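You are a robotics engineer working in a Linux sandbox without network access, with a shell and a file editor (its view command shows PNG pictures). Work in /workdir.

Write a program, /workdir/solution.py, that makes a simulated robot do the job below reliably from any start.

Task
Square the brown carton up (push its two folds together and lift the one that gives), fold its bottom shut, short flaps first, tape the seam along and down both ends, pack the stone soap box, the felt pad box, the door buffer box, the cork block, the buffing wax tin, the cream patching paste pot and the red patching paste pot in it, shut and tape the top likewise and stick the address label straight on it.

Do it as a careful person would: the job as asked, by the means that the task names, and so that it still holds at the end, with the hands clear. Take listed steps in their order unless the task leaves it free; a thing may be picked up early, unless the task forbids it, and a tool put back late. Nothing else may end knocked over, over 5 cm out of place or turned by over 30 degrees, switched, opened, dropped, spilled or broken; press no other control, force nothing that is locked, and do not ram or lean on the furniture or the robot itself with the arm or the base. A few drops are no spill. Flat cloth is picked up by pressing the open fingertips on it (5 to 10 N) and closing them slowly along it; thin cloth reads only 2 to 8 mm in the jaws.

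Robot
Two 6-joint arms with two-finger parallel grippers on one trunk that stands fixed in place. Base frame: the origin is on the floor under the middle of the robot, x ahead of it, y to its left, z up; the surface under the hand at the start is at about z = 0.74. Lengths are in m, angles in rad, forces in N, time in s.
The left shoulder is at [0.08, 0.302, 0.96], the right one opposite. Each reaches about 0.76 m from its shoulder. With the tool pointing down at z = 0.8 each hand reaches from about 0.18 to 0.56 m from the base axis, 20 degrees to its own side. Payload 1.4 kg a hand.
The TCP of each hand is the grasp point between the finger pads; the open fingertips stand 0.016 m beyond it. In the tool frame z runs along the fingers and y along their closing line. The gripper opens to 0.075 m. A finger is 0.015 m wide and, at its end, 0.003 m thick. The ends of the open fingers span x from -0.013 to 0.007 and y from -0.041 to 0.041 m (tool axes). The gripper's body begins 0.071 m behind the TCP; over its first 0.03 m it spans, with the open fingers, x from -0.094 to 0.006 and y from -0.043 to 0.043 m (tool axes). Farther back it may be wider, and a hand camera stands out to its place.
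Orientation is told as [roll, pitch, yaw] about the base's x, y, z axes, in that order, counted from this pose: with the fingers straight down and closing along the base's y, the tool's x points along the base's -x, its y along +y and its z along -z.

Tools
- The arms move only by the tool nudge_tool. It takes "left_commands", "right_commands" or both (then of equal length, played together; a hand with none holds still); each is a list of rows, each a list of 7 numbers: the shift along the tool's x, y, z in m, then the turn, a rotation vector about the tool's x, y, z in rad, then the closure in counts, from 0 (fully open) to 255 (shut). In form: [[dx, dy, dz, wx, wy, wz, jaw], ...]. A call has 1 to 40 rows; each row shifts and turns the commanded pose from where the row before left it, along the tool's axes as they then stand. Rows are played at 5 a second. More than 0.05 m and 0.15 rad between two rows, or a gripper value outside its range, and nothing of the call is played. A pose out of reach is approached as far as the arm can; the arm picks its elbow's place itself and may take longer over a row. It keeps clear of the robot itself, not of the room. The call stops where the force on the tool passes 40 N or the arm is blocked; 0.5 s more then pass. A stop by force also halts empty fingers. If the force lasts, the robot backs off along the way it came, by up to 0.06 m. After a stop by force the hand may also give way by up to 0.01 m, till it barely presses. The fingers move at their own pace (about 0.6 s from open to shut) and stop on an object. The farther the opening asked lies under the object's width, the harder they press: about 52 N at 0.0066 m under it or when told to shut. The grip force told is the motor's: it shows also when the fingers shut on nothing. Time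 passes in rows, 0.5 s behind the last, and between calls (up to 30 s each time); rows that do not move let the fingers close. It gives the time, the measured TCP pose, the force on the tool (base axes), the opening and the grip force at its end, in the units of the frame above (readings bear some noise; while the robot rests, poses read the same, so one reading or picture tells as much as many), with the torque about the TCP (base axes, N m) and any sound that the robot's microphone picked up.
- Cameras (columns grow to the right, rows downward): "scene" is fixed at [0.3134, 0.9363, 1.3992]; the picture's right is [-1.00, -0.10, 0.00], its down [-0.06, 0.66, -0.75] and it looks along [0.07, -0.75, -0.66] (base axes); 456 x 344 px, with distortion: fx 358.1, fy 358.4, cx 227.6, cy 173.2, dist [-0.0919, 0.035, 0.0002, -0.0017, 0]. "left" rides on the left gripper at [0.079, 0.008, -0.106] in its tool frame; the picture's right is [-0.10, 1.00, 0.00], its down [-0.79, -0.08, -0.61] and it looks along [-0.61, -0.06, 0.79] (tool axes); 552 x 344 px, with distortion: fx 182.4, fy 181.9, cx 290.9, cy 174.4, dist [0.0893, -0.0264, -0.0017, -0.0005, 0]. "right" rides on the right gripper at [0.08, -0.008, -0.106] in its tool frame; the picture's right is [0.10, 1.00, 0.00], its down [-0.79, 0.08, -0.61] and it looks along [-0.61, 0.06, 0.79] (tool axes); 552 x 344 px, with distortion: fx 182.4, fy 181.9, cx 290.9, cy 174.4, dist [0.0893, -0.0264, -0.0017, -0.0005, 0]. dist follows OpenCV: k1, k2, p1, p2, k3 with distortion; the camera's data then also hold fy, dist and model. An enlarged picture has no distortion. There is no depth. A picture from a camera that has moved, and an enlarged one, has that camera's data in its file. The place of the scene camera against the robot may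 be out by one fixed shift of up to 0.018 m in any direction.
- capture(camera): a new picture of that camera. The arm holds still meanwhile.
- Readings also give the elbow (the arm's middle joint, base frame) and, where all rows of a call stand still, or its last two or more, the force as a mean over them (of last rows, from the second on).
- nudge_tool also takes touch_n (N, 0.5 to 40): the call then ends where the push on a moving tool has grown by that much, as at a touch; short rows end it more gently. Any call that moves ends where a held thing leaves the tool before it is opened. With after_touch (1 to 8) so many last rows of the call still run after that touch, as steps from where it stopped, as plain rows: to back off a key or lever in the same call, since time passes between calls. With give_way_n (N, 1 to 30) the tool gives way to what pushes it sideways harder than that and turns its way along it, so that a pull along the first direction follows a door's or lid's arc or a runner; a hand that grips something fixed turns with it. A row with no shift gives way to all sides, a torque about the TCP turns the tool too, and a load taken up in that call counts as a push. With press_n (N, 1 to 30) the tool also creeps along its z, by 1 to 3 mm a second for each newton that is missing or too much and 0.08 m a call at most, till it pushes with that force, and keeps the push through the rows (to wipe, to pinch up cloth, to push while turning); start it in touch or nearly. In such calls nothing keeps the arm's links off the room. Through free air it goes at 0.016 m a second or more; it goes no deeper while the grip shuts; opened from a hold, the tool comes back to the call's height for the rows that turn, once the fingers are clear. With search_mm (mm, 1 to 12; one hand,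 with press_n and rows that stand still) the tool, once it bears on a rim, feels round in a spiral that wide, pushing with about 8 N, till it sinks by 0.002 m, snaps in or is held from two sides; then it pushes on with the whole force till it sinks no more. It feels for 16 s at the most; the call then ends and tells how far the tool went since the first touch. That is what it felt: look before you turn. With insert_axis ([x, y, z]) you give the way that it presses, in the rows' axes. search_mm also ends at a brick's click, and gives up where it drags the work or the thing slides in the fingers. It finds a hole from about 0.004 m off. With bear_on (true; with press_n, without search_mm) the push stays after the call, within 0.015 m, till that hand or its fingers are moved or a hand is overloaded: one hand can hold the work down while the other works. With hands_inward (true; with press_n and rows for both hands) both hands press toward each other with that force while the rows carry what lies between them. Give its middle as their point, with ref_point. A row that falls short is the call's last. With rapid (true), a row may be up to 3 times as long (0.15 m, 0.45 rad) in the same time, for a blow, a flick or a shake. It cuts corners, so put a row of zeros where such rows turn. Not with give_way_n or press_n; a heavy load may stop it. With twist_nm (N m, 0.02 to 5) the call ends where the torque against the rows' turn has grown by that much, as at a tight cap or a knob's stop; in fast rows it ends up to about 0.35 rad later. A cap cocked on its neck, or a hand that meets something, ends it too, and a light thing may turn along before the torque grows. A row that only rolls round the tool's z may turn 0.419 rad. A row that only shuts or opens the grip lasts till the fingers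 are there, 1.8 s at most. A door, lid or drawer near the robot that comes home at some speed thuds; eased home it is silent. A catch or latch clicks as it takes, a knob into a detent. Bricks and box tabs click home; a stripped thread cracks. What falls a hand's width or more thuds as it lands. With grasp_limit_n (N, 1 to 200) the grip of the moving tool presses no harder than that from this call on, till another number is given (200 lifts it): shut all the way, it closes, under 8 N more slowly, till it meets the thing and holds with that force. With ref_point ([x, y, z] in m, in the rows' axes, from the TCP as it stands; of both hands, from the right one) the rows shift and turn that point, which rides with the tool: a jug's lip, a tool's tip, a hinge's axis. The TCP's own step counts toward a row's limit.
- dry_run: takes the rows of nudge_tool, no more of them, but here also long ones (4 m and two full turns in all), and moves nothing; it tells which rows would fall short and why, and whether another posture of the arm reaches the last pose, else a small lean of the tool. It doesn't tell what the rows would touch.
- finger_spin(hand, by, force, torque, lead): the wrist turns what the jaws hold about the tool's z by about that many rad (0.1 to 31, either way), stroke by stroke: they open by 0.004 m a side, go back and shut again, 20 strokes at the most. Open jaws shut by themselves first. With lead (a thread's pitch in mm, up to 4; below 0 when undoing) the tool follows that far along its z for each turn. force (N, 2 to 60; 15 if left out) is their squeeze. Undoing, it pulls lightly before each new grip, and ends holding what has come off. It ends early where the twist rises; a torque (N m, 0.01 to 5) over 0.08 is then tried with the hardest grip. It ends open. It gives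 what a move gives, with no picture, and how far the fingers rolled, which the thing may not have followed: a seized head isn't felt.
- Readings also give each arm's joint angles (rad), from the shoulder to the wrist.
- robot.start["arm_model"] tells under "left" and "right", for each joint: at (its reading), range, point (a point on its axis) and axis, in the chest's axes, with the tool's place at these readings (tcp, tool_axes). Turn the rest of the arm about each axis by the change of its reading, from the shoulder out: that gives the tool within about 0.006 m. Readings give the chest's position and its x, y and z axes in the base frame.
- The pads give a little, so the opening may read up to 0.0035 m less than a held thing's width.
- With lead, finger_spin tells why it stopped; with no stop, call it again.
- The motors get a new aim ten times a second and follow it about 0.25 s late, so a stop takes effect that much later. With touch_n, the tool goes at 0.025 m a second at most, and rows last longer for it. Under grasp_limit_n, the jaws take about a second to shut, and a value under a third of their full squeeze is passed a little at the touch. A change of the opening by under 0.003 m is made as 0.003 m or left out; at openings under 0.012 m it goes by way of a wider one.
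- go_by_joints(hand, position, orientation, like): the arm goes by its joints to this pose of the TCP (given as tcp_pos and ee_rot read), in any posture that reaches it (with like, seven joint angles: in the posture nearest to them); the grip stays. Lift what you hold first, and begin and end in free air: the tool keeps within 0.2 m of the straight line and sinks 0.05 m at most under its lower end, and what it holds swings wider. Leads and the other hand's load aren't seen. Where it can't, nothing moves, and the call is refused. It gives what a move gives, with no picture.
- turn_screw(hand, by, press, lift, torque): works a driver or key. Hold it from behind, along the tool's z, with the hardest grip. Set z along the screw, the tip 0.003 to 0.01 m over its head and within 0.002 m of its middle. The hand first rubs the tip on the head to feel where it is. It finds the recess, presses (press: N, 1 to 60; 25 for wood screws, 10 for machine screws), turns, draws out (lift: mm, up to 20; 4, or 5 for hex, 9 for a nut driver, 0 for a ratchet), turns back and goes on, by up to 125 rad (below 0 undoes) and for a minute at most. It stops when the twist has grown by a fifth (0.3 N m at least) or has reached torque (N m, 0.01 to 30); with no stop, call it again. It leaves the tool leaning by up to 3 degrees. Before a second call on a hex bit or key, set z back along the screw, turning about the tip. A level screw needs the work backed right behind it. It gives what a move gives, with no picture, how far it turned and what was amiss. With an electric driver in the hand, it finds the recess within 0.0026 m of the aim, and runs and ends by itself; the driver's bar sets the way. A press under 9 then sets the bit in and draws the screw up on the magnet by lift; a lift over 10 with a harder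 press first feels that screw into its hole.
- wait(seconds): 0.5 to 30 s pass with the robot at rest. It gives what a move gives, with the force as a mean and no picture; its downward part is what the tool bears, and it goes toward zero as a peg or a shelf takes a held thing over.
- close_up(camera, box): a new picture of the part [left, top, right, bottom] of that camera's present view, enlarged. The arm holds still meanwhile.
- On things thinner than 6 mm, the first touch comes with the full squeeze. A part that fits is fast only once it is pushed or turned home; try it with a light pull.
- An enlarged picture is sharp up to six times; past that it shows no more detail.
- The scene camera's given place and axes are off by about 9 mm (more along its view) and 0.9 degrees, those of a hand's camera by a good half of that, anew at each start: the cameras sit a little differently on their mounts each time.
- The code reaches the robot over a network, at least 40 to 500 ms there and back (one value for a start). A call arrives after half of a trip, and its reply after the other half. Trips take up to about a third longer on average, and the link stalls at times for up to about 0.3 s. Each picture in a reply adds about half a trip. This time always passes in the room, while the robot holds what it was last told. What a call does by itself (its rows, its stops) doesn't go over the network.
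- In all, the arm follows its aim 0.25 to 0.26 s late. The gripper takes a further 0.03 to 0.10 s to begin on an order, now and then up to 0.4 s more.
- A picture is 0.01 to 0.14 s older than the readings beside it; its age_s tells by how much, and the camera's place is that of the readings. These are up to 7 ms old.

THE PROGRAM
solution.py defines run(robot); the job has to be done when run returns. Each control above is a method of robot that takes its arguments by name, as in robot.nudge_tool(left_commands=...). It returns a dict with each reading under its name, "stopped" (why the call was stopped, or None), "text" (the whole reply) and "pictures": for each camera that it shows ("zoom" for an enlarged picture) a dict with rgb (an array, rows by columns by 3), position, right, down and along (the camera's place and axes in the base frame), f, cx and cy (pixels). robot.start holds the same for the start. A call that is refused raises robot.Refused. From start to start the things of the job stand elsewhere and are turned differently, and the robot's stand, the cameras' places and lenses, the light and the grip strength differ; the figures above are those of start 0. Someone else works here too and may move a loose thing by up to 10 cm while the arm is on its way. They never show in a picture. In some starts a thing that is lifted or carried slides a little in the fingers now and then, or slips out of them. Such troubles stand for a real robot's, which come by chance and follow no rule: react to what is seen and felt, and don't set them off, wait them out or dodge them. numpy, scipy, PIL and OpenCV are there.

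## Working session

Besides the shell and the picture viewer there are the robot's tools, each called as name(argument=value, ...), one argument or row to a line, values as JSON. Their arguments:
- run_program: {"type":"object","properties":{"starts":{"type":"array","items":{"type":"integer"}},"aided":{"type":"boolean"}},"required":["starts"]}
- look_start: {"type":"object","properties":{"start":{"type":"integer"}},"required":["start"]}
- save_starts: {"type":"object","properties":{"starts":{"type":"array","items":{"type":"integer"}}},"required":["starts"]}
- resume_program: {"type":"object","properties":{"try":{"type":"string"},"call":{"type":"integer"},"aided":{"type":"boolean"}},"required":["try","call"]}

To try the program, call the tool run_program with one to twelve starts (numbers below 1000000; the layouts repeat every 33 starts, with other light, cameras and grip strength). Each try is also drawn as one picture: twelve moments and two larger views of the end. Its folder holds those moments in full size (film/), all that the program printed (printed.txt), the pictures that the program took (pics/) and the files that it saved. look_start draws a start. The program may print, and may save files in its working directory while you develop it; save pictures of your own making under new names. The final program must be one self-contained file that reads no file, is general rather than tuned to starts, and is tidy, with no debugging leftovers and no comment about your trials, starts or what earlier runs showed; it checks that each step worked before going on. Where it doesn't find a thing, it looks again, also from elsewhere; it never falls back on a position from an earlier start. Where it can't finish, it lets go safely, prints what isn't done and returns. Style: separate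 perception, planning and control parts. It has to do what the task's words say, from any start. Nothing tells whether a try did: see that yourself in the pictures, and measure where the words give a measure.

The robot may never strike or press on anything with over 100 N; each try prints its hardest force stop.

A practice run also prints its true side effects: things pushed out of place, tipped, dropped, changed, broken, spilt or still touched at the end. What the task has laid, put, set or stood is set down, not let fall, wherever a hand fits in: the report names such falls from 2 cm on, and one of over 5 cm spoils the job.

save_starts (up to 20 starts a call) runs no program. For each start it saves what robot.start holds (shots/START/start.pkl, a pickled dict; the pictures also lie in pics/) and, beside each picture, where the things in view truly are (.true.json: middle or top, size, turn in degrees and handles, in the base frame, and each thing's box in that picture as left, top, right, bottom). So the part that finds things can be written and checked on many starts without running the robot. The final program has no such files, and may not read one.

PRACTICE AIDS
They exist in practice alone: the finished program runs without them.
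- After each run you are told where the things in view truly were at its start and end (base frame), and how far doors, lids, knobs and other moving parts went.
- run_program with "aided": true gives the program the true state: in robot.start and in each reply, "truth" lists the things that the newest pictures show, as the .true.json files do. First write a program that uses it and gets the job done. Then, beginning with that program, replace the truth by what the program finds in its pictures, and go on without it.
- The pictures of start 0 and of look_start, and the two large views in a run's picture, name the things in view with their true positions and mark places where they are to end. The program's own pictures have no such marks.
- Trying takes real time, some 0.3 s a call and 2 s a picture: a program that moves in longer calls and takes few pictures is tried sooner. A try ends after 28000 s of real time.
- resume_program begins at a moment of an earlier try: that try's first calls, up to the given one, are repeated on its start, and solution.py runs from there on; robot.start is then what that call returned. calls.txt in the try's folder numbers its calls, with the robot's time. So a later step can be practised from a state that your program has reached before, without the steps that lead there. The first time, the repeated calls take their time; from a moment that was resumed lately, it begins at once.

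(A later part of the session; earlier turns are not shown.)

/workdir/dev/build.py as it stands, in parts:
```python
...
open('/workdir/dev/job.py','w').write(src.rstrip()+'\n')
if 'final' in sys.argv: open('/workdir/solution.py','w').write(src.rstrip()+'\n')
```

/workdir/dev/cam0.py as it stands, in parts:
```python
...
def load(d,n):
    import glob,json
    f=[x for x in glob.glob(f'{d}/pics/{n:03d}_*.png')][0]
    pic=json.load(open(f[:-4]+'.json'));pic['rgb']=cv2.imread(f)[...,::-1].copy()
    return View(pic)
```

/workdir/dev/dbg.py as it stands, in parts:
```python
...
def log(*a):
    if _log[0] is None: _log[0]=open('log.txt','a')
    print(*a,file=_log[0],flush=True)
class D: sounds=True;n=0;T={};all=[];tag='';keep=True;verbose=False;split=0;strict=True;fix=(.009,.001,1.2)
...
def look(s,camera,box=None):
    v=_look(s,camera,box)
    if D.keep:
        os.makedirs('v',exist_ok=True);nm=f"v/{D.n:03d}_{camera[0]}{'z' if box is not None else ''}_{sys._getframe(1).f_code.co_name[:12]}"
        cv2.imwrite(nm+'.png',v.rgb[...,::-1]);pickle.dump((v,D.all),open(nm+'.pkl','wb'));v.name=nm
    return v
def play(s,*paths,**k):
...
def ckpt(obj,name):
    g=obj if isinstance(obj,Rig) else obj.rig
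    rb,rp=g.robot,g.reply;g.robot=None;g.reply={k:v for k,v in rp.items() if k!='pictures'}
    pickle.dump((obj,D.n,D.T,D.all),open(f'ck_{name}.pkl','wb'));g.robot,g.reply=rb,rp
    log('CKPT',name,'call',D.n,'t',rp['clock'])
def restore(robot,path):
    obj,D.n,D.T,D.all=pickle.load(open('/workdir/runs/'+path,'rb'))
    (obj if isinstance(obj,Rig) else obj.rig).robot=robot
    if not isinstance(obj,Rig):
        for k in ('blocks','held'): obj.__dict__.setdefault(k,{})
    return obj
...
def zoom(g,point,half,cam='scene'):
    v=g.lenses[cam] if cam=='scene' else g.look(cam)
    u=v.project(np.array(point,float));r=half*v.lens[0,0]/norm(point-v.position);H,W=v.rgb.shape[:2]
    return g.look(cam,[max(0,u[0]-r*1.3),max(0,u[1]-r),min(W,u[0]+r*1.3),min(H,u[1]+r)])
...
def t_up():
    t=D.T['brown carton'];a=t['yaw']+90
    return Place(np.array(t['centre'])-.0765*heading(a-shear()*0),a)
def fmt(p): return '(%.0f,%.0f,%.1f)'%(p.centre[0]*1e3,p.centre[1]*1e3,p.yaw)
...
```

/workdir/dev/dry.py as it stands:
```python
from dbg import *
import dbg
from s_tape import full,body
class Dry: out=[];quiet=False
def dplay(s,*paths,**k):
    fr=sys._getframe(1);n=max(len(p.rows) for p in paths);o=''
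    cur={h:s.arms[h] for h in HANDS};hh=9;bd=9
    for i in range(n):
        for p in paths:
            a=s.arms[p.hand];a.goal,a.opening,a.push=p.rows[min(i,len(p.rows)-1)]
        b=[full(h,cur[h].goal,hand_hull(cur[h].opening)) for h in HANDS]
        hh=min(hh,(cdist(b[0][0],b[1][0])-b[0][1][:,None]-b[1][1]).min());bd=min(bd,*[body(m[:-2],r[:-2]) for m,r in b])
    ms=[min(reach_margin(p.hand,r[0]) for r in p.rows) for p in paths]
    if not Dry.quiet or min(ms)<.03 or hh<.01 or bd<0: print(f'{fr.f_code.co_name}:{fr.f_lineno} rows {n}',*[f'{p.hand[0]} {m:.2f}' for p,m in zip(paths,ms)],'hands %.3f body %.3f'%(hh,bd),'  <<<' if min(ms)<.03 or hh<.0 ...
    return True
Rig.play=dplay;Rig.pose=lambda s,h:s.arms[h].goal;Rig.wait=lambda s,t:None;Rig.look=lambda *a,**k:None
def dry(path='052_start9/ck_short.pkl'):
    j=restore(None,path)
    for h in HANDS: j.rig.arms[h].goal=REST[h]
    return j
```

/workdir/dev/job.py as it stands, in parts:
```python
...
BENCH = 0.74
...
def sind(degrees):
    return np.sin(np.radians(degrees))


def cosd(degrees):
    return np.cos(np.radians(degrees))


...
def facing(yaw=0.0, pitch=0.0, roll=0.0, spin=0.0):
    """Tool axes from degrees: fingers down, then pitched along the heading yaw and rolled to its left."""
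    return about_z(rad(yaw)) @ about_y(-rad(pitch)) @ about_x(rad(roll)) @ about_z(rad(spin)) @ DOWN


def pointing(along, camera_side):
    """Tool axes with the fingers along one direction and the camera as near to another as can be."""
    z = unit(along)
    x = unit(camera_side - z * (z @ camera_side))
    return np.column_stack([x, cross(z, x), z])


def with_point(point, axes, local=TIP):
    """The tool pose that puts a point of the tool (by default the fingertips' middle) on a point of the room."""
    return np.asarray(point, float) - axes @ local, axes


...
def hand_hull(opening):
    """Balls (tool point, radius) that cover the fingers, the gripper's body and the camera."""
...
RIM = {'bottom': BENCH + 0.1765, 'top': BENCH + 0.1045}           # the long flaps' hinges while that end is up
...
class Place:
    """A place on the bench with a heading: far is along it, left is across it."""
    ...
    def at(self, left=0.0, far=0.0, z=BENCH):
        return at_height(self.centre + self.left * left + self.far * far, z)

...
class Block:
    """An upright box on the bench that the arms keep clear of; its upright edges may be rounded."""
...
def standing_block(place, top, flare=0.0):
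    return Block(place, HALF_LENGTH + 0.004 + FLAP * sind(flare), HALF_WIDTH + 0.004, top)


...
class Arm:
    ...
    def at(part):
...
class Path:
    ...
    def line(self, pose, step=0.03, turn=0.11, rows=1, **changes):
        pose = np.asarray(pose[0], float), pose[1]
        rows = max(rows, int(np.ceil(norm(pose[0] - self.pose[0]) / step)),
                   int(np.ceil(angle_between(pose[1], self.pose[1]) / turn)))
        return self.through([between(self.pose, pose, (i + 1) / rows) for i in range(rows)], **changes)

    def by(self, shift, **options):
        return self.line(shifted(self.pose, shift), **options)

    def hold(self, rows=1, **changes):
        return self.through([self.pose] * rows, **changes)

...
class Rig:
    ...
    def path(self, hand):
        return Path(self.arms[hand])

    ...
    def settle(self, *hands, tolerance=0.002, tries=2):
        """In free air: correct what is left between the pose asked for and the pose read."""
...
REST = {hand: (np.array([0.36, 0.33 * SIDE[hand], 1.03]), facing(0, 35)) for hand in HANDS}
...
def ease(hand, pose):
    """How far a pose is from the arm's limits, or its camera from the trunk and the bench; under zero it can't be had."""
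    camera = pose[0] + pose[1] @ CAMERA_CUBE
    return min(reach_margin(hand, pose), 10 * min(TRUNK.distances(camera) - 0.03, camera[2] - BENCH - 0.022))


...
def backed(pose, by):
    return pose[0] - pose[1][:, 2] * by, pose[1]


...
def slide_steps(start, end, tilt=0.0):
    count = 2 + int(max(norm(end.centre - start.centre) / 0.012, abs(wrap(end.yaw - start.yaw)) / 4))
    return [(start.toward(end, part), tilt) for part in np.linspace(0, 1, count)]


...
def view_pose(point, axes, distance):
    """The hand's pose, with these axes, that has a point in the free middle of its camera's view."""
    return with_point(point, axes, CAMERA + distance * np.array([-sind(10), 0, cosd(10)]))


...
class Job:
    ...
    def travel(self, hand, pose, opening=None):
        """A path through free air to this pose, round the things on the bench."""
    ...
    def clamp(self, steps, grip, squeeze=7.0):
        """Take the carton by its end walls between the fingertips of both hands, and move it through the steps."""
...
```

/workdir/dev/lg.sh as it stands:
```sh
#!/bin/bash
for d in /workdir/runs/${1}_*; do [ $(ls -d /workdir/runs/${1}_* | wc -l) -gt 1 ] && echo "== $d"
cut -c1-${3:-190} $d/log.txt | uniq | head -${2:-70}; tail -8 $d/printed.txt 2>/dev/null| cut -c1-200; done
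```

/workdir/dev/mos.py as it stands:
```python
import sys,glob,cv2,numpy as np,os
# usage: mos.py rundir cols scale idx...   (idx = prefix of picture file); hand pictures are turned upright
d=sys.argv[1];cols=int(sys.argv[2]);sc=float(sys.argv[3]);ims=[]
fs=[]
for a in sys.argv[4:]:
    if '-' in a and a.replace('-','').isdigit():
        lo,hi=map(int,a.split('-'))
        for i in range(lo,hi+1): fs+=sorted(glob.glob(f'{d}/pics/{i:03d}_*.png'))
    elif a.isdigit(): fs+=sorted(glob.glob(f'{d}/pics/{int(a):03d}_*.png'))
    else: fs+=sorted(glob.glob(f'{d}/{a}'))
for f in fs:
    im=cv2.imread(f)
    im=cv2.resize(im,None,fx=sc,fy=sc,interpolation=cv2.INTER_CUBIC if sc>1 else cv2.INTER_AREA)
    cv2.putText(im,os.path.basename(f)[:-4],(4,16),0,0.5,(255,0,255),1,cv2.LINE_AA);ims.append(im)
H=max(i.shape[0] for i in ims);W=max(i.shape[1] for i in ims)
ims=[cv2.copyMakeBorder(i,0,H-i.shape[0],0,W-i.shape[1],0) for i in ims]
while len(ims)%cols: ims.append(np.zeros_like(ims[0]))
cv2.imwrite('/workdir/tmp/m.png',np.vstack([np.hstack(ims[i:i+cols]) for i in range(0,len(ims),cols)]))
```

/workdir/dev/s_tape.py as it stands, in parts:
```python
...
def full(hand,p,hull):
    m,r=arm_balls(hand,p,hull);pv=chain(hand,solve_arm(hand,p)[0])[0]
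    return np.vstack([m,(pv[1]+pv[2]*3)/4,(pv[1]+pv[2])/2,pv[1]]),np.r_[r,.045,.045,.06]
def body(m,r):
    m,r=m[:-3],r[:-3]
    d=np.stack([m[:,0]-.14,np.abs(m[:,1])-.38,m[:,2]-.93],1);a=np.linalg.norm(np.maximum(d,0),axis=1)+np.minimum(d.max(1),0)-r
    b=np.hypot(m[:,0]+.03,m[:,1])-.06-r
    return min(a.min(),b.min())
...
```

```bash
cd /workdir && dev/lg.sh 079 70 170; rm -f tmp/m.png; python3 dev/mos.py runs/079_start9 3 0.9 'v/*.png'; ls runs/079_start9/v
```

```text
#348 t=751 fold_pair L[493,53,911] e[-3,-1,-4] F[0,0,2] w0 R[365,-119,902] e[-3,0,-6] F[-2,1,3] w0 ltf=92 rtf=89 |[489,27,792] y-40 t90
#349 t=752 settle L[496,54,914] e[0,0,-1] F[-2,1,-3] w0 R[368,-118,905] e[0,1,-3] F[-3,2,-3] w0 ltf=92 rtf=89 |[489,27,792] y-40 t90
#350 t=753 settle R[368,-120,905] e[0,-1,-3] F[1,2,-4] w0 ltf=92 rtf=89 |[489,27,792] y-40 t90
#351 t=754 fold_pair L[486,41,911] e[1,1,-5] F[7,-2,0] w0 R[378,-107,906] e[-1,-1,-2] F[-5,-3,0] w0 ltf=92 rtf=89 |[489,27,792] y-40 t90
#352 t=756 fold_pair L[472,23,911] e[-1,-1,-4] F[10,4,2] w0 R[392,-89,905] e[-1,-1,-2] F[-9,-7,2] w0 btf=17 ftf=18 ltf=92 rtf=89 |[489,27,792] y-40 t90
#353 t=758 fold_pair L[464,13,906] e[0,0,-2] F[7,5,5] w0 R[400,-79,899] e[-3,-3,-5] F[-8,-7,2] w0 btf=31 ftf=32 ltf=92 rtf=89 |[489,27,792] y-40 t90
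#354 t=759 fold_pair L[457,4,896] e[0,0,-3] F[4,4,7] w0 R[407,-71,891] e[-4,-5,-7] F[-7,-6,5] w0 btf=45 ftf=49 ltf=92 rtf=89 |[489,27,792] y-40 t90
#355 t=761 fold_pair L[442,-9,867] e[-6,-2,-6] F[1,1,6] w0 R[417,-60,869] e[-4,-5,-5] F[-1,-4,9] w0 btf=77 ftf=84 ltf=92 rtf=89 |[489,27,792] y-40 t90
#356 t=763 fold_pair L[445,-11,860] e[1,0,1] F[1,0,8] w0 R[421,-58,858] e[0,-3,-1] F[-1,-1,8] w0 btf=90 ftf=90 ltf=92 rtf=90 |[489,27,792] y-40 t90
#358 t=770 fold_pair L[459,4,966] e[1,-2,7] F[-1,1,-2] w0 R[414,-67,966] e[4,-1,7] F[-2,1,-2] w0 btf=52 ftf=52 ltf=92 rtf=89 |[489,27,792] y-40 t90
#359 t=773 run L[361,332,1034] e[1,2,4] F[-3,-3,-4] w0 R[360,-333,1030] e[0,-3,0] F[-4,1,-3] w0 btf=52 ftf=52 ltf=92 rtf=89 |[489,27,792] y-40 t90
(440,-32,50.2)
CKPT long call 361 t 772.9
gun (519,-362,70.2)
#362 t=778 take_gun R[518,-451,810] e[2,-1,0] F[1,-1,2] w65 btf=52 ftf=52 ltf=92 rtf=89 |[489,27,792] y-40 t90
#363 t=779 settle R[516,-450,807] e[1,1,-3] F[9,-4,-1] w65 btf=52 ftf=52 ltf=92 rtf=89 |[489,27,792] y-40 t90
#364 t=780 settle R[514,-449,805] e[-2,2,-5] F[8,-4,-1] w65 btf=52 ftf=52 ltf=92 rtf=89 |[489,27,792] y-40 t90
#365 t=783 take_gun R[515,-450,767] e[0,1,2] F[3,-2,4] w22 btf=52 ftf=52 ltf=92 rtf=89 |[489,27,792] y-40 t90
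#366 t=784 take_gun R[515,-449,801] e[-1,2,-4] F[0,0,-8] w22 btf=52 ftf=52 ltf=92 rtf=89 |[489,27,792] y-40 t90
#367 t=791 run R[631,-189,1068] e[-3,0,-1] F[-8,0,-5] w22 btf=52 ftf=52 ltf=92 rtf=89 |[489,27,792] y-40 t90
CKPT gun call 368 t 790.7
#369 t=794 run_tape L[379,16,929] e[0,-2,-1] F[-6,4,-2] w50 R[582,-148,974] e[-5,2,-9] F[6,0,-6] w22 btf=52 ftf=52 ltf=92 rtf=89 |[489,27,792] y-40 t90
#370 t=795 settle L[382,17,932] e[2,-1,2] F[-5,4,-2] w50 R[584,-150,975] e[-3,-1,-8] F[-2,1,-10] w22 btf=52 ftf=52 ltf=92 rtf=89 |[489,27,792] y-40 t90
#371 t=796 settle L[381,17,932] e[2,-1,2] F[-4,4,-1] w50 R[585,-150,981] e[-1,0,-3] F[0,1,-8] w22 btf=52 ftf=52 ltf=92 rtf=89 |[489,27,792] y-40 t90
#372 t=798 run_tape L[379,19,865] e[0,1,5] F[-1,0,17] w49 btf=90 ftf=90 ltf=92 rtf=90 |[489,27,792] y-40 t90
    #373 heard rip
#373 t=800 roll -122 -1 -54 R[561,-129,984] e[-3,1,1] F[11,-4,-6] w22 btf=90 ftf=90 ltf=92 rtf=90 |[489,27,792] y-40 t90
    #374 heard rip
#374 t=803 roll -120 -0 -2 R[559,-128,1036] e[-2,0,2] F[-1,0,-10] w22 btf=90 ftf=90 ltf=92 rtf=90 |[489,27,792] y-40 t90
    #375 heard rip
#375 t=805 roll -95 -4 6 R[541,-113,1044] e[-2,-1,-6] F[6,0,4] w22 btf=90 ftf=90 ltf=92 rtf=90 |[489,27,792] y-40 t90
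    #376 heard rip, rip
#376 t=808 roll -36 1 8 R[492,-71,1047] e[2,-2,2] F[6,0,5] w22 btf=90 ftf=90 ltf=92 rtf=90 |[489,27,792] y-40 t90
#377 t=813 run_tape L[443,51,850] e[5,-1,-4] F[0,-2,21] w0 btf=90 ftf=90 ltf=92 rtf=90 |[489,27,792] y-40 t90
    #378 heard rip, rip, rip, rip, rip
#378 t=821 roll 92 -3 8 R[285,98,1015] e[0,-5,-1] F[0,-5,2] w22 btf=90 ftf=90 ltf=92 rtf=90 |[489,27,792] y-40 t90
    #379 heard rip
#379 t=823 roll 106 -5 7 R[272,108,1013] e[3,-7,-2] F[0,-7,2] w22 btf=90 ftf=90 ltf=92 rtf=90 |[489,27,792] y-40 t90
#380 t=825 roll 130 -3 -17 R[256,123,990] e[0,-3,-5] F[0,0,0] w22 btf=90 ftf=90 ltf=92 rtf=90 |[489,27,792] y-40 t90
    #381 heard rip
#381 t=826 roll 121 -6 -17 R[261,118,988] e[4,-7,-7] F[-3,7,-3] w22 btf=90 ftf=90 ltf=92 rtf=90 |[489,27,792] y-40 t90
    #382 heard rip, snap, rip
#382 t=828 roll 120 -1 -58 R[264,117,949] e[-1,-2,1] F[-6,5,0] w22 btf=90 ftf=90 ltf=92 rtf=90 |[489,27,792] y-40 t90
#383 t=830 roll 128 1 -55 R[260,122,953] e[3,-3,4] F[0,-7,-3] w22 btf=90 ftf=90 ltf=92 rtf=90 |[489,27,792] y-40 t90
    #384 heard snap
#384 t=834 run_tape R[468,-54,1123] e[0,-4,5] F[-6,-3,-8] w22 btf=90 ftf=90 ltf=92 rtf=90 |[489,27,792] y-40 t90
#385 t=837 run_tape L[441,110,896] e[4,1,-3] F[-6,-3,1] w0 btf=90 ftf=90 ltf=92 rtf=90 |[489,27,792] y-40 t90
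CKPT taped call 387 t 836.9
#388 t=839 run R[595,-162,1143] e[0,-6,4] F[-9,1,-9] w22 btf=90 ftf=90 ltf=92 rtf=90 |[489,27,792] y-40 t90
#389 t=844 run R[437,-451,912] e[2,0,7] F[-7,4,-6] w22 btf=90 ftf=90 ltf=92 rtf=90 |[489,27,792] y-40 t90
#390 t=847 lay_gun R[523,-452,776] e[8,-1,11] F[0,-1,-2] w22 btf=90 ftf=90 ltf=92 rtf=90 |[489,27,792] y-40 t90
#391 t=850 lay_gun R[521,-452,864] e[6,-2,9] F[0,0,-2] w65 btf=90 ftf=90 ltf=92 rtf=90 |[489,27,792] y-40 t90
#392 t=854 run L[360,331,1034] e[0,1,4] F[-2,-1,-3] w0 R[361,-331,1034] e[1,-1,4] F[3,0,3] w65 btf=90 ftf=90 ltf=92 rtf=90 |[489,27,792] y-40 t90
CKPT laid call 394 t 854.1
360_r_run.pkl
360_r_run.png
361_l_run.pkl
361_l_run.png
368_s_run.pkl
368_s_run.png
386_sz_zoom.pkl
386_sz_zoom.png
387_l_run.pkl
387_l_run.png
393_r_run.pkl
393_r_run.png
394_l_run.pkl
394_l_run.png
```

View /workdir/tmp/m.png

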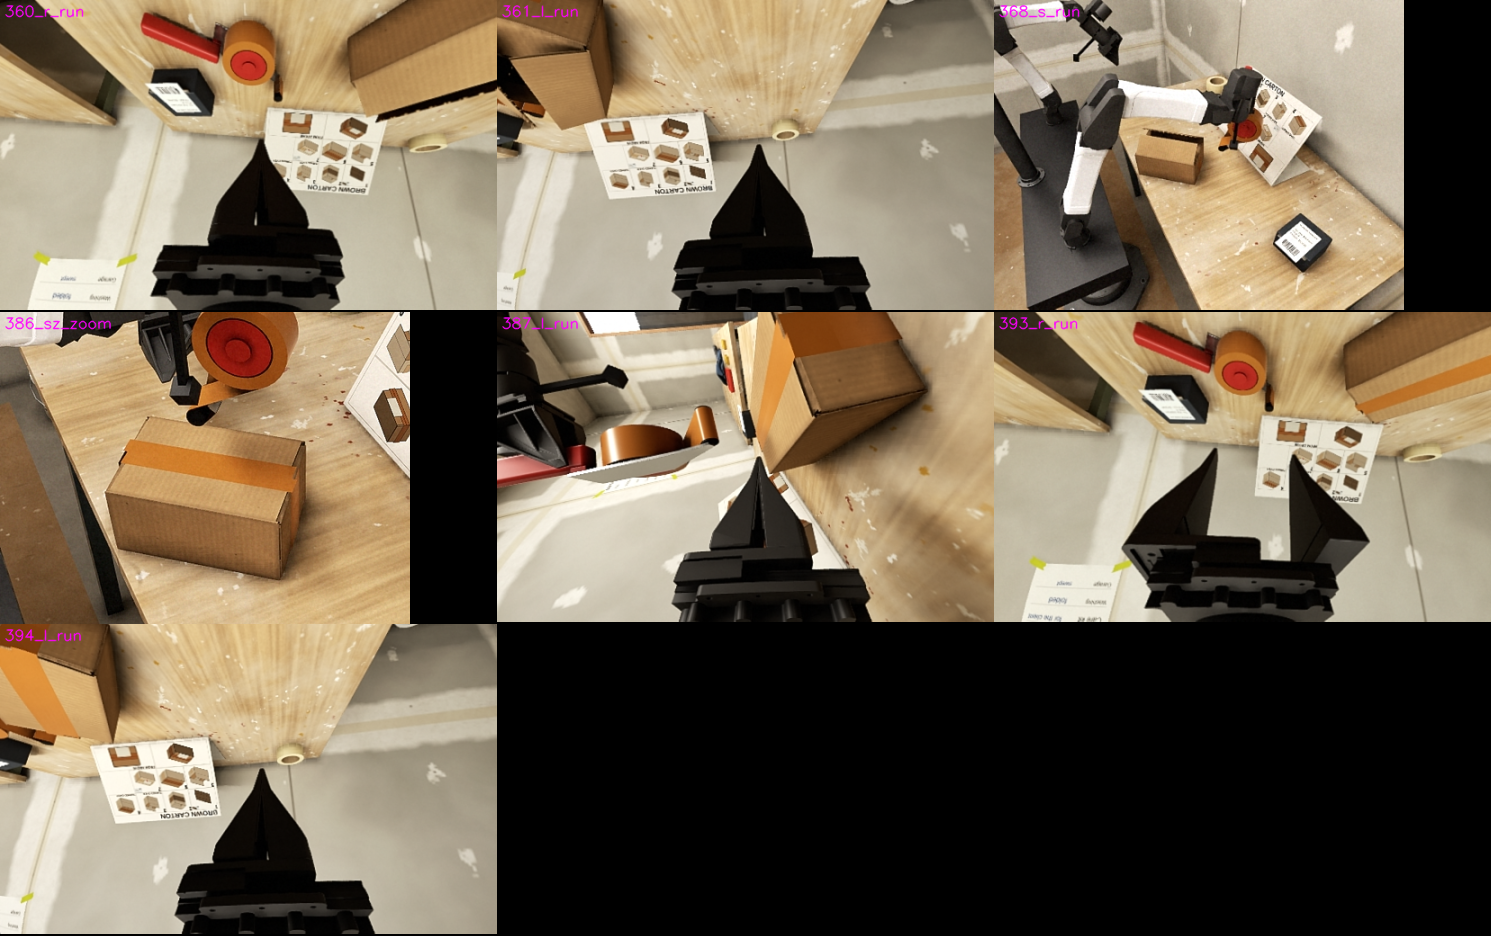

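```bash
cd /workdir && grep -n -A1 heard runs/071_start9/log.txt | cut -c1-110 | tail -14; python3 - <<'E'
import cv2,numpy as np
a=cv2.imread('runs/079_start9/v/387_l_run.png')[0:190,250:490];b=cv2.imread('runs/079_start9/v/394_l_run.png')[0:190,0:240]
cv2.imwrite('tmp/m.png',cv2.resize(np.hstack([a,b]),None,fx=2.6,fy=2.6,interpolation=cv2.INTER_CUBIC))
E
```

```text
12-#128 t=266 roll -36 -2 12 R[489,-66,1123] e[1,-4,2] F[6,0,7] w22 W=87.4 bbf=90 fbf=90 lbf=92 |[388,-87,866]
--
14:    #130 heard rip, rip, rip, rip, rip
15-#130 t=280 roll 91 -4 12 R[275,95,1090] e[1,-4,-1] F[1,-4,3] w22 W=87.4 bbf=90 fbf=90 lbf=92 rbf=91 |[389,-
16:    #131 heard rip
17-#131 t=281 roll 107 -5 11 R[262,105,1089] e[3,-6,-2] F[1,-6,-2] w22 W=87.4 bbf=90 fbf=90 lbf=92 rbf=91 |[38
--
19:    #133 heard rip
20-#133 t=284 roll 123 -5 -10 R[251,115,1069] e[4,-6,-2] F[-5,7,-1] w22 W=87.4 bbf=90 fbf=90 lbf=92 rbf=91 |[3
21:    #134 heard rip
22-#134 t=286 roll 122 0 -51 R[253,114,1029] e[0,-3,5] F[-6,5,1] w22 W=87.4 bbf=90 fbf=90 lbf=92 rbf=91 |[389,
--
24:    #136 heard snap
25-#136 t=293 run_tape R[464,-49,1194] e[0,-5,4] F[-6,-2,-11] w22 W=87.4 bbf=90 fbf=90 lbf=92 rbf=91 |[389,-86
```

View /workdir/tmp/m.png

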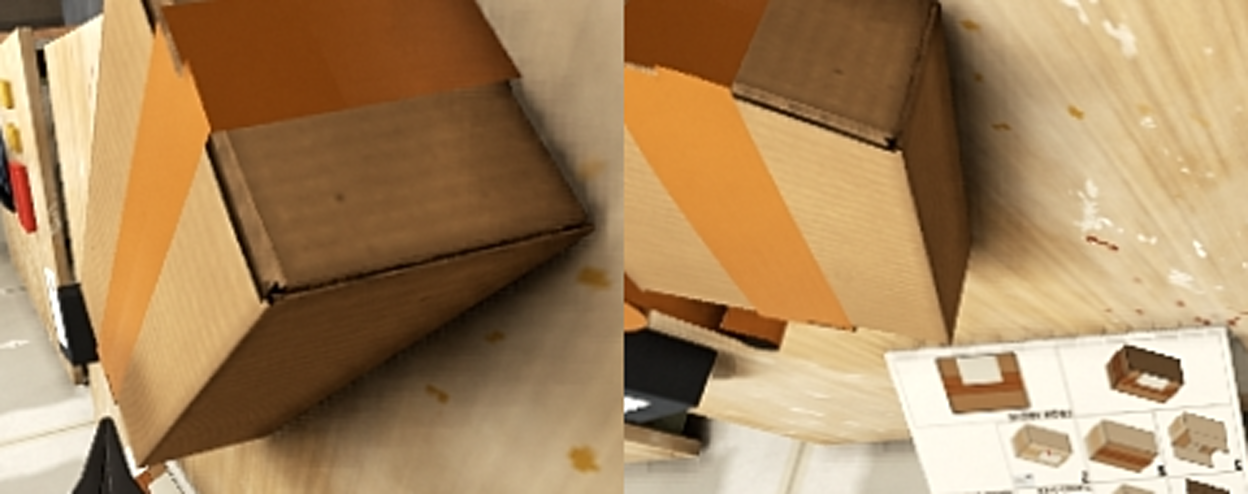

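```bash
cd /workdir/dev && cat lay.py | head -30; cat > s_lab.py <<'E'
from dbg import *
from s_tape import full,body
import glob
def truth(s):
    o={}
    for f in glob.glob(f'/workdir/shots/{s}/pics/*.true.json'):
        d=json.load(open(f));d=d if isinstance(d,list) else d.get('things',d)
        for t in d:o[t['name']]=t
    return o
L={}
for s in range(33):
    T=truth(s)
    l=T.get('address label');f=T.get('label feeder');g=T.get('red tape gun')
    if l is None: print(s,'no label',f and f['centre']);continue
    L[s]=Place(l['centre'],l['yaw']+90)
    if __name__=='__main__':
        o=''
        for tilt in(10,25,40,55):
            for side in(1,-1):
                p=L[s];ax=pointing(p.far*cosd(tilt)-Z*sind(tilt),p.left*side)
                ms=[]
                for b in(0,.04):
                    pose=backed(with_point(p.at(0,-.04,.815),ax),b);m,r=full('right',pose,hand_hull(.03))
                    ms.append(min(ease('right',pose),10*body(m[:-2],r[:-2]),10*(m[:,2]-r-BENCH).min()))
                o+=' %5.2f'%min(ms)
            o+=' |'
        print('%2d'%s,fmt(p),o,g and (g['centre'][:2],g['yaw']))
E
python3 s_lab.py
```

```text
from dbg import *
import glob
def layout(s):
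    T={}
    for f in glob.glob(f'/workdir/shots/{s}/pics/*.true.json'):
        for t in json.load(open(f))['things']:
            k=t['name']
            if 'pot' in k: k+=str(t['centre'])
            T[k]=t
    i=T.get('brown carton inside')
    if i: a=i['yaw']+90;c=np.array(i['top'])+heading(a)*0.045
    elif 'brown carton' in T: i=T['brown carton'];a=i['yaw']+90;c=np.array(i['centre'])
    else: a=0;c=np.zeros(3)
    c[2]=BENCH
    return T,c,a
if __name__=='__main__':
  for s in range(33):
    T,c,a=layout(s);g=T.get('red tape gun');lb=T.get('address label');l=heading(a+90);f=heading(a)
    goods=[np.array(t['centre']) for k,t in T.items() if any(w in k for w in('box','pot','tin','cork'))]
    near=sorted(goods,key=lambda p:norm((p-c)[:2]))[:2]
    print(s,c[:2].round(2),int(a),'gun',g and np.round(g['centre'][:2],2),'lab',lb and (np.round(lb['centre'][:2],2),int(lb['yaw'])),'goods(f,l)',*[np.round([(p-c)@f,(p-c)@l],2) for p in near],len(goods))
 0 (481,-379,-18.0)  -0.87 -0.63 | -0.11  0.16 |  0.24  0.34 |  0.45  0.62 | ([0.454, -0.219], 7.0)
 1 (510,-365,0.0)  -0.46 -0.67 |  0.26  0.15 |  0.45  0.34 |  0.64  0.43 | None
 2 (536,-450,27.0)   0.26 -0.01 |  0.48 -0.36 |  0.60 -0.44 |  0.64 -0.44 | ([0.504, -0.269], 7.0)
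 3 (395,-518,-6.0)  -0.09 -0.68 |  0.39 -0.15 |  0.54 -0.06 |  0.64 -0.05 | None
 4 (568,-445,-16.0)  -0.23 -0.23 |  0.42  0.42 |  0.57  0.57 |  0.58  0.58 | None
 5 (530,-453,-13.0)  -0.33 -0.42 |  0.38  0.30 |  0.57  0.49 |  0.64  0.49 | None
 6 (404,-479,-11.0)  -0.52 -1.17 |  0.04 -0.32 |  0.32  0.10 |  0.57  0.23 | None
 7 (445,-470,8.0)   0.11 -0.35 |  0.56 -0.09 |  0.60 -0.17 |  0.64 -0.17 | None
 8 (580,-426,-28.0)  -0.21 -0.02 |  0.35  0.57 |  0.30  0.60 |  0.28  0.64 | None
 9 (611,-557,11.0)   0.47  0.26 |  0.57  0.00 |  0.60 -0.13 |  0.31 -0.18 | None
10 (541,-383,-38.0)  -0.21  0.16 |  0.09  0.57 | -0.01  0.60 | -0.04  0.64 | None
11 (443,-379,-16.0)  -1.19 -0.98 | -0.35 -0.22 |  0.11  0.17 |  0.42  0.46 | ([0.504, -0.219], 7.0)
12 (560,-415,0.0)  -0.12 -0.32 |  0.54  0.37 |  0.60  0.33 |  0.64  0.32 | None
13 (383,-507,27.0)   0.15 -0.61 |  0.40 -0.99 |  0.60 -1.01 |  0.64 -0.97 | None
14 (510,-506,-19.0)  -0.31 -0.42 |  0.38  0.30 |  0.58  0.48 |  0.64  0.48 | None
15 (518,-518,-4.0)   0.04 -0.26 |  0.57  0.23 |  0.60  0.15 |  0.64  0.12 | None
16 (517,-384,8.0)  -0.17 -0.53 |  0.44  0.22 |  0.60  0.21 |  0.64  0.19 | None
17 (498,-498,-15.0)  -0.32 -0.51 |  0.38  0.25 |  0.56  0.41 |  0.64  0.40 | ([0.454, -0.319], 7.0)
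18 (620,-412,35.0)   0.30  0.05 |  0.50 -0.31 |  0.60 -0.42 |  0.33 -0.44 | None
19 (454,-463,-16.0)  -0.66 -0.88 | -0.16 -0.13 |  0.32  0.24 |  0.61  0.48 | ([0.454, -0.269], 7.0)
20 (562,-443,-35.0)  -0.23  0.03 |  0.28  0.57 |  0.21  0.60 |  0.18  0.64 | None
21 (407,-399,-13.0)  -1.30 -1.48 | -0.42 -0.56 |  0.06  0.01 |  0.35  0.32 | ([0.454, -0.219], 7.0)
22 (389,-346,-38.0)  -0.90 -0.06 | -0.35  0.05 | -0.31  0.25 | -0.21  0.55 | ([0.454, -0.169], 7.0)
23 (560,-365,0.0)  -0.25 -0.38 |  0.43  0.33 |  0.60  0.44 |  0.64  0.44 | None
24 (514,-439,18.0)   0.31 -0.06 |  0.57 -0.09 |  0.60 -0.20 |  0.64 -0.21 | None
25 (421,-534,-2.0)   0.10 -0.36 |  0.57 -0.04 |  0.60 -0.13 |  0.64 -0.14 | None
26 (669,-354,16.0)   0.34  0.13 |  0.57  0.27 |  0.60  0.18 |  0.64  0.15 | None
27 (500,-427,7.0)  -0.06 -0.48 |  0.50  0.17 |  0.60  0.10 |  0.64  0.08 | None
28 (572,-505,12.0)   0.46  0.14 |  0.57  0.01 |  0.60 -0.11 |  0.64 -0.15 | None
29 (461,-348,-9.0)  -1.04 -0.94 | -0.29 -0.18 |  0.17  0.20 |  0.47  0.49 | ([0.454, -0.169], 7.0)
30 (430,-423,-9.0)  -0.81 -1.24 | -0.29 -0.35 |  0.22  0.10 |  0.50  0.40 | ([0.454, -0.269], 7.0)
31 (411,-415,19.0)   0.13 -0.33 |  0.23 -0.47 |  0.45 -0.45 |  0.64 -0.37 | None
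32 (447,-459,23.0)   0.17 -0.41 |  0.43 -0.63 |  0.60 -0.61 |  0.64 -0.54 | ([0.404, -0.269], 7.0)
```

```bash
cd /workdir && cat > solution.py <<'E'
import sys; sys.path.insert(0,'/workdir/dev')
from dbg import *
def run(robot):
    j=restore(robot,'079_start9/ck_laid.pkl');g=rig=j.rig
    D.verbose=True
    c=t_up();top=RIM['top'];e=Place([.44,.07],5)
    j.clamp(slide_steps(c,e),(0,.06),9);j.blocks['carton']=standing_block(e,top+.005)
    t=D.T['address label'];L=Place(t['centre'],t['yaw']+90);log(fmt(L),t,D.T['label feeder'])
    j.blocks['feeder']=Block(Place(L.at(0,.027),L.yaw),.062,.062,.817)
    g.play(j.travel('right',view_pose(L.at(0,0,.815),facing(L.yaw,20),.2)),j.travel('left',view_pose(np.array([.8,0,.83]),facing(-10,60),.3)))
    g.look('right');g.look('left');g.look('left',[200,60,380,180]);g.look('right',[200,40,380,160])
    ax=pointing(L.far*cosd(40)-Z*sind(40),L.left)
    pose=with_point(L.at(0,-.044,.815),ax)
    g.play(j.travel('right',backed(pose,.045),.04),j.travel('left',REST['left']));g.settle('right')
    g.look('right');zoom(g,L.at(0,-.03,.815),.1);c=t_up();log(fmt(c))
    ckpt(j,'before')
    g.play(g.path('right').line(pose,step=.01));g.settle('right');g.look('right');zoom(g,L.at(0,-.03,.815),.1)
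    g.play(g.path('right').hold(6,opening=0),grasp_limit_n=20);g.look('right');zoom(g,L.at(0,-.03,.815),.1)
    g.play(g.path('right').by(Z*.02-L.far*.01,rows=6));g.look('right');zoom(g,L.at(0,-.03,.815),.1);log(D.T['address label'])
    g.play(g.path('right').by(Z*.04-L.far*.02,rows=8));g.look('right');zoom(g,L.at(0,-.03,.84),.12);log(D.T['address label'])
    g.play(g.path('right').by(Z*.06-L.far*.03,rows=8));g.look('right');zoom(g,L.at(0,-.03,.88),.14);log(D.T['address label'])
    ckpt(j,'held')
E
```

```text
(no output)
```

resume_program(
  try="runs/079_start9",
  call=394,
  aided=true,
)

```text
start 9: the program crashed; ended at 868 s after 5 calls; force stops 0; side effects: none; picture: runs/080_start9/film.png
truly, at the start (base frame, m): brown carton middle [0.498, -0.03, 0.742], turned -98.0 degrees; stone soap box middle [0.429, 0.272, 0.754], turned -140.0 degrees; brown carton inside top [0.454, -0.024, 0.818], turned -98.0 degrees; felt pad box middle [0.559, 0.254, 0.756], turned 136.0 degrees; door buffer box middle [0.51, 0.42, 0.752], turned 135.0 degrees; cork block middle [0.682, 0.232, 0.753], turned 36.0 degrees; buffing wax tin middle [0.374, 0.162, 0.755], turned 38.0 degrees; patching paste pot middle [0.417, 0.404, 0.76], turned 57.0 degrees; patching paste pot middle [0.702, 0.341, 0.76], turned -101.0 degrees; address label middle [0.611, -0.557, 0.815], turned -79.0 degrees; brown carton front bottom flap middle [0.41, -0.018, 0.742], turned to 0.0 degrees (shut 90.0, open 0.0); brown carton back bottom flap middle [0.389, -0.166, 0.751], turned to 0.0 degrees (shut 90.0, open 0.0); brown carton left bottom flap middle [0.419, 0.016, 0.748], turned to 0.0 degrees (shut 90.0, open 0.0); brown carton back wall middle [0.477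, -0.179, 0.751], turned to 178.0 degrees (shut 90.0, open 0.0); brown carton left wall middle [0.503, 0.005, 0.748], turned to 2.0 degrees (shut 90.0, open 0.0); brown carton right wall middle [0.472, -0.214, 0.744], turned to 2.0 degrees (shut 90.0, open 0.0)
truly, at the end (base frame, m): brown carton middle [0.509, 0.066, 0.792], turned -87.0 degrees; stone soap box middle [0.399, -0.002, 0.761], turned 90.0 degrees; brown carton inside top [0.433, 0.062, 0.748], turned -87.0 degrees; address label middle [0.611, -0.557, 0.815], turned -79.0 degrees; brown carton right top flap middle [0.435, -0.015, 0.839], turned to 90.2 degrees (shut 90.0, open 0.0); brown carton left top flap middle [0.431, 0.132, 0.838], turned to 91.8 degrees (shut 90.0, open 0.0); brown carton right wall middle [0.438, -0.053, 0.792], turned to 87.4 degrees (shut 90.0, open 0.0); brown carton left wall middle [0.427, 0.17, 0.792], turned to 87.4 degrees (shut 90.0, open 0.0); brown carton back top flap middle [0.395, 0.054, 0.843], turned to 90.2 degrees (shut 90.0, open 0.0); brown carton front top flap middle [0.471, 0.064, 0.843], turned to 90.3 degrees (shut 90.0, open 0.0); brown carton back wall middle [0.356, 0.052, 0.792], turned to 92.6 degrees (shut 90.0, open 0.0); red tape gun middle [0.507, -0.414, 0.769], turned 69.0 degrees; leaflet middle [0.812, -0.102, 0.873], turned -90.0 degrees
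truly, parts that move: brown carton front bottom flap turns from 90 (shut) to 0 (open) degrees: 0 at the start, 0 to 0 on the way, 0 at the end; brown carton back bottom flap turns from 90 (shut) to 0 (open) degrees: 0 at the start, 0 to 0 on the way, 0 at the end; brown carton left bottom flap turns from 90 (shut) to 0 (open) degrees: 0 at the start, 0 to 0 on the way, 0 at the end; brown carton back wall turns from 90 (shut) to 0 (open) degrees: 178 at the start, 92.6 to 178 on the way, 92.6 at the end; brown carton left wall turns from 90 (shut) to 0 (open) degrees: 2 at the start, 2 to 87.4 on the way, 87.4 at the end; brown carton right wall turns from 90 (shut) to 0 (open) degrees: 2 at the start, 2 to 87.4 on the way, 87.4 at the end; brown carton right top flap turns from 90 (shut) to 0 (open) degrees: 88.8 at the start, 88.8 to 90.3 on the way, 90.2 at the end; brown carton left top flap turns from 90 (shut) to 0 (open) degrees: 91.8 at the start, 91.8 to 91.8 on the way, 91.8 at the end
Traceback (most recent call last):
  File "solution.py", line 10, in run
    g.play(j.travel('right',view_pose(L.at(0,0,.815),facing(L.yaw,20),.2)),j.travel('left',view_pose(np.array([.8,0,.83]),facing(-10,60),.3)))
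    ~~~~~~^^^^^^^^^^^^^^^^^^^^^^^^^^^^^^^^^^^^^^^^^^^^^^^^^^^^^^^^^^^^^^^^^^^^^^^^^^^^^^^^^^^^^^^^^^^^^^^^^^^^^^^^^^^^^^^^^^^^^^^^^^^^^^^^^^^^
  File "/workdir/dev/dbg.py", line 35, in play
    if m<-0.1 and D.strict: raise Exception('margin')
                            ^^^^^^^^^^^^^^^^^^^^^^^^^
Exception: margin
```

```bash
cd /workdir && dev/lg.sh 080 70 300; rm -f tmp/m.png; python3 dev/mos.py runs/080_start9 4 0.75 'v/*.png'
```

```text
#395 t=858 clamp L[329,52,811] e[-1,-3,-2] F[0,1,2] w0 R[543,-133,812] e[3,-4,1] F[0,-1,2] w0 btf=90 ftf=90 ltf=92 rtf=90 |[489,27,792] y-40 t90
#396 t=859 settle L[330,54,811] e[-1,-1,-3] F[3,-3,-2] w0 R[543,-129,810] e[3,-1,0] F[9,0,-1] w0 btf=90 ftf=90 ltf=92 rtf=90 |[489,27,792] y-40 t90
#397 t=860 settle L[329,55,811] e[-1,0,-2] F[2,-2,-2] w0 R[540,-128,809] e[0,0,-1] F[9,0,-2] w0 btf=90 ftf=90 ltf=92 rtf=90 |[489,27,792] y-40 t90
#398 t=862 clamp L[346,39,820] e[4,-6,7] F[-10,10,1] w0 R[526,-117,807] e[-3,2,-3] F[9,-6,-2] w0 btf=90 ftf=90 ltf=92 rtf=90 |[489,27,792] y-40 t90
#399 t=868 clamp L[426,219,877] e[3,1,4] F[-2,0,-3] w0 R[450,-81,874] e[1,-2,0] F[0,0,-2] w0 btf=90 ftf=90 ltf=92 rtf=90 |[516,78,792] y-86 t90
(632,-543,12.2) {'name': 'address label', 'centre': [0.6315, -0.5431, 0.815], 'size': [0.076, 0.114, 0.0], 'yaw': -77.8, 'tilt': 0, 'foot_top_z': [0.814, 0.816], 'n': 399} {'name': 'label feeder', 'centre': [0.6574, -0.5375, 0.777], 'size': [0.12, 0.118, 0.075], 'yaw': -77.8, 'tilt': 0, 'foot_top_z'
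  !! margin right -0.94 [-23.  71.  14.  79.  79. -34.]
  File "solution.py", line 10, in run
    g.play(j.travel('right',view_pose(L.at(0,0,.815),facing(L.yaw,20),.2)),j.travel('left',view_pose(np.array([.8,0,.83]),facing(-10,60),.3)))
    ~~~~~~^^^^^^^^^^^^^^^^^^^^^^^^^^^^^^^^^^^^^^^^^^^^^^^^^^^^^^^^^^^^^^^^^^^^^^^^^^^^^^^^^^^^^^^^^^^^^^^^^^^^^^^^^^^^^^^^^^^^^^^^^^^^^^^^^^^^
  File "/workdir/dev/dbg.py", line 35, in play
    if m<-0.1 and D.strict: raise Exception('margin')
                            ^^^^^^^^^^^^^^^^^^^^^^^^^
Exception: marginTraceback (most recent call last):
  File "/workdir/dev/mos.py", line 15, in <module>
    H=max(i.shape[0] for i in ims);W=max(i.shape[1] for i in ims)
ValueError: max() iterable argument is empty
```

View /workdir/tmp/m.png

```text
The path /workdir/tmp/m.png does not exist. Please provide a valid path.
```

```bash
cd /workdir && cat > dev/drys.py <<'E'
from dry import *
import dbg
Dry.quiet=len(sys.argv)>1
src=open('/workdir/solution.py').read().replace("from dbg import *","").replace("restore(robot,","restore(None,")
ckpt=lambda *a:None;zoom=lambda *a,**k:None;log=lambda *a:None
exec(src);run(None)
E
sed -i 's/facing(L.yaw,20),.2)/facing(-25,40),.22)/' solution.py; cd dev; python3 drys.py
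```

```text
clamp:1220 rows 12 l 0.58 r 0.30 hands 0.253 body 0.044 
clamp:1223 rows 7 l 0.58 r 0.55 hands 0.225 body 0.057 
clamp:1232 rows 23 l 0.68 r 0.62 hands 0.225 body 0.068 
run:10 rows 12 r 0.40 l 0.40 hands 0.288 body 0.170 
run:14 rows 11 r 0.44 l 0.62 hands 0.428 body 0.149 
run:17 rows 5 r 0.63 hands 0.495 body 0.149 
run:18 rows 6 r 0.63 hands 0.495 body 0.149 
run:19 rows 6 r 0.64 hands 0.495 body 0.149 
run:20 rows 8 r 0.68 hands 0.495 body 0.149 
run:21 rows 8 r 0.68 hands 0.496 body 0.149 
```

resume_program(
  try="runs/079_start9",
  call=394,
  aided=true,
)

```text
start 9: the program ran to its end; ended at 893 s after 32 calls; force stops 0; side effects: cp label is still touched; picture: runs/081_start9/film.png
truly, at the start (base frame, m): brown carton middle [0.498, -0.03, 0.742], turned -98.0 degrees; stone soap box middle [0.429, 0.272, 0.754], turned -140.0 degrees; brown carton inside top [0.454, -0.024, 0.818], turned -98.0 degrees; felt pad box middle [0.559, 0.254, 0.756], turned 136.0 degrees; door buffer box middle [0.51, 0.42, 0.752], turned 135.0 degrees; cork block middle [0.682, 0.232, 0.753], turned 36.0 degrees; buffing wax tin middle [0.374, 0.162, 0.755], turned 38.0 degrees; patching paste pot middle [0.417, 0.404, 0.76], turned 57.0 degrees; patching paste pot middle [0.702, 0.341, 0.76], turned -101.0 degrees; address label middle [0.611, -0.557, 0.815], turned -79.0 degrees; brown carton front bottom flap middle [0.41, -0.018, 0.742], turned to 0.0 degrees (shut 90.0, open 0.0); brown carton back bottom flap middle [0.389, -0.166, 0.751], turned to 0.0 degrees (shut 90.0, open 0.0); brown carton left bottom flap middle [0.419, 0.016, 0.748], turned to 0.0 degrees (shut 90.0, open 0.0); brown carton back wall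 middle [0.477, -0.179, 0.751], turned to 178.0 degrees (shut 90.0, open 0.0); brown carton left wall middle [0.503, 0.005, 0.748], turned to 2.0 degrees (shut 90.0, open 0.0); brown carton right wall middle [0.472, -0.214, 0.744], turned to 2.0 degrees (shut 90.0, open 0.0)
truly, at the end (base frame, m): address label middle [0.542, -0.569, 0.898], turned -79.0 degrees; label feeder middle [0.637, -0.552, 0.777], turned -79.0 degrees; red tape gun middle [0.507, -0.414, 0.769], turned 69.0 degrees; brown carton back top flap middle [0.394, 0.054, 0.843], turned to 90.2 degrees (shut 90.0, open 0.0); brown carton front top flap middle [0.471, 0.064, 0.843], turned to 90.3 degrees (shut 90.0, open 0.0); brown carton back wall middle [0.356, 0.052, 0.792], turned to 92.6 degrees (shut 90.0, open 0.0); brown carton right top flap middle [0.434, -0.014, 0.839], turned to 90.2 degrees (shut 90.0, open 0.0)
truly, parts that move: brown carton front bottom flap turns from 90 (shut) to 0 (open) degrees: 0 at the start, 0 to 0 on the way, 0 at the end; brown carton back bottom flap turns from 90 (shut) to 0 (open) degrees: 0 at the start, 0 to 90 on the way, 90 at the end; brown carton left bottom flap turns from 90 (shut) to 0 (open) degrees: 0 at the start, 0 to 0 on the way, 0 at the end; brown carton back wall turns from 90 (shut) to 0 (open) degrees: 178 at the start, 92.6 to 178 on the way, 92.6 at the end; brown carton left wall turns from 90 (shut) to 0 (open) degrees: 2 at the start, 2 to 87.4 on the way, 87.4 at the end; brown carton right wall turns from 90 (shut) to 0 (open) degrees: 2 at the start, 2 to 87.4 on the way, 87.4 at the end; brown carton back top flap turns from 90 (shut) to 0 (open) degrees: 90.2 at the start, 90.2 to 90.2 on the way, 90.2 at the end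; brown carton right top flap turns from 90 (shut) to 0 (open) degrees: 90.3 at the start, 90.2 to 90.3 on the way, 90.2 at the end
```

```bash
cd /workdir && dev/lg.sh 081 70 200 | tail -n +6; rm -f tmp/m.png; python3 dev/mos.py runs/081_start9 4 0.75 'v/*.png'
```

```text
(632,-543,12.2) {'name': 'address label', 'centre': [0.6315, -0.5431, 0.815], 'size': [0.076, 0.114, 0.0], 'yaw': -77.8, 'tilt': 0, 'foot_top_z': [0.814, 0.816], 'n': 399} {'name': 'label feeder', 'ce
#400 t=871 run R[597,-526,933] e[1,1,6] F[-10,3,-2] w0 L[649,24,959] e[-3,-2,11] F[-4,4,1] w0 btf=90 ftf=90 ltf=92 rtf=90 |[516,78,792] y-86 t90
#405 t=874 run R[543,-560,857] e[0,3,3] F[-1,-1,2] w40 L[357,331,1035] e[-3,1,5] F[2,0,1] w0 btf=90 ftf=90 rtf=90
#406 t=875 settle R[543,-561,857] e[0,2,3] F[-4,6,2] w40 btf=90 ftf=90 rtf=90
#407 t=876 settle R[543,-561,852] e[0,2,-2] F[-7,7,1] w40 btf=90 ftf=90 rtf=90
(440,72,4.2)
CKPT before call 409 t 876.4
#410 t=878 run R[577,-552,822] e[0,4,-3] F[-7,6,2] w40 btf=90 ftf=90 rtf=90
#411 t=880 settle R[580,-557,828] e[4,-3,3] F[-3,1,-2] w40 btf=90 ftf=90 rtf=90
#412 t=880 settle R[577,-557,827] e[1,-2,1] F[3,-2,-1] w40 btf=90 ftf=90 rtf=90
#415 t=884 run R[578,-555,836] e[2,0,11] F[4,-3,0] w0 btf=90 ftf=90 rtf=90
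#418 t=887 run R[571,-553,843] e[4,5,-3] F[10,-6,-3] w0 btf=90 ftf=90 rtf=90
{'name': 'address label', 'centre': [0.6294, -0.5371, 0.83], 'size': [0.076, 0.114, 0.0], 'yaw': -77.8, 'tilt': 8, 'foot_top_z': [0.815, 0.844], 'n': 420}
#421 t=890 run R[549,-561,880] e[1,0,-5] F[7,-4,-1] w0 btf=90 ftf=90 rtf=90
{'name': 'address label', 'centre': [0.5996, -0.5478, 0.849], 'size': [0.076, 0.114, 0.0], 'yaw': -77.8, 'tilt': 37, 'foot_top_z': [0.815, 0.882], 'n': 423}
#424 t=892 run R[521,-567,940] e[3,1,-6] F[0,2,-3] w0 btf=90 ftf=90 rtf=90
{'name': 'address label', 'centre': [0.5628, -0.5565, 0.898], 'size': [0.076, 0.114, 0.0], 'yaw': -77.8, 'tilt': 51, 'foot_top_z': [0.855, 0.941], 'n': 426}
CKPT held call 426 t 892.2
```

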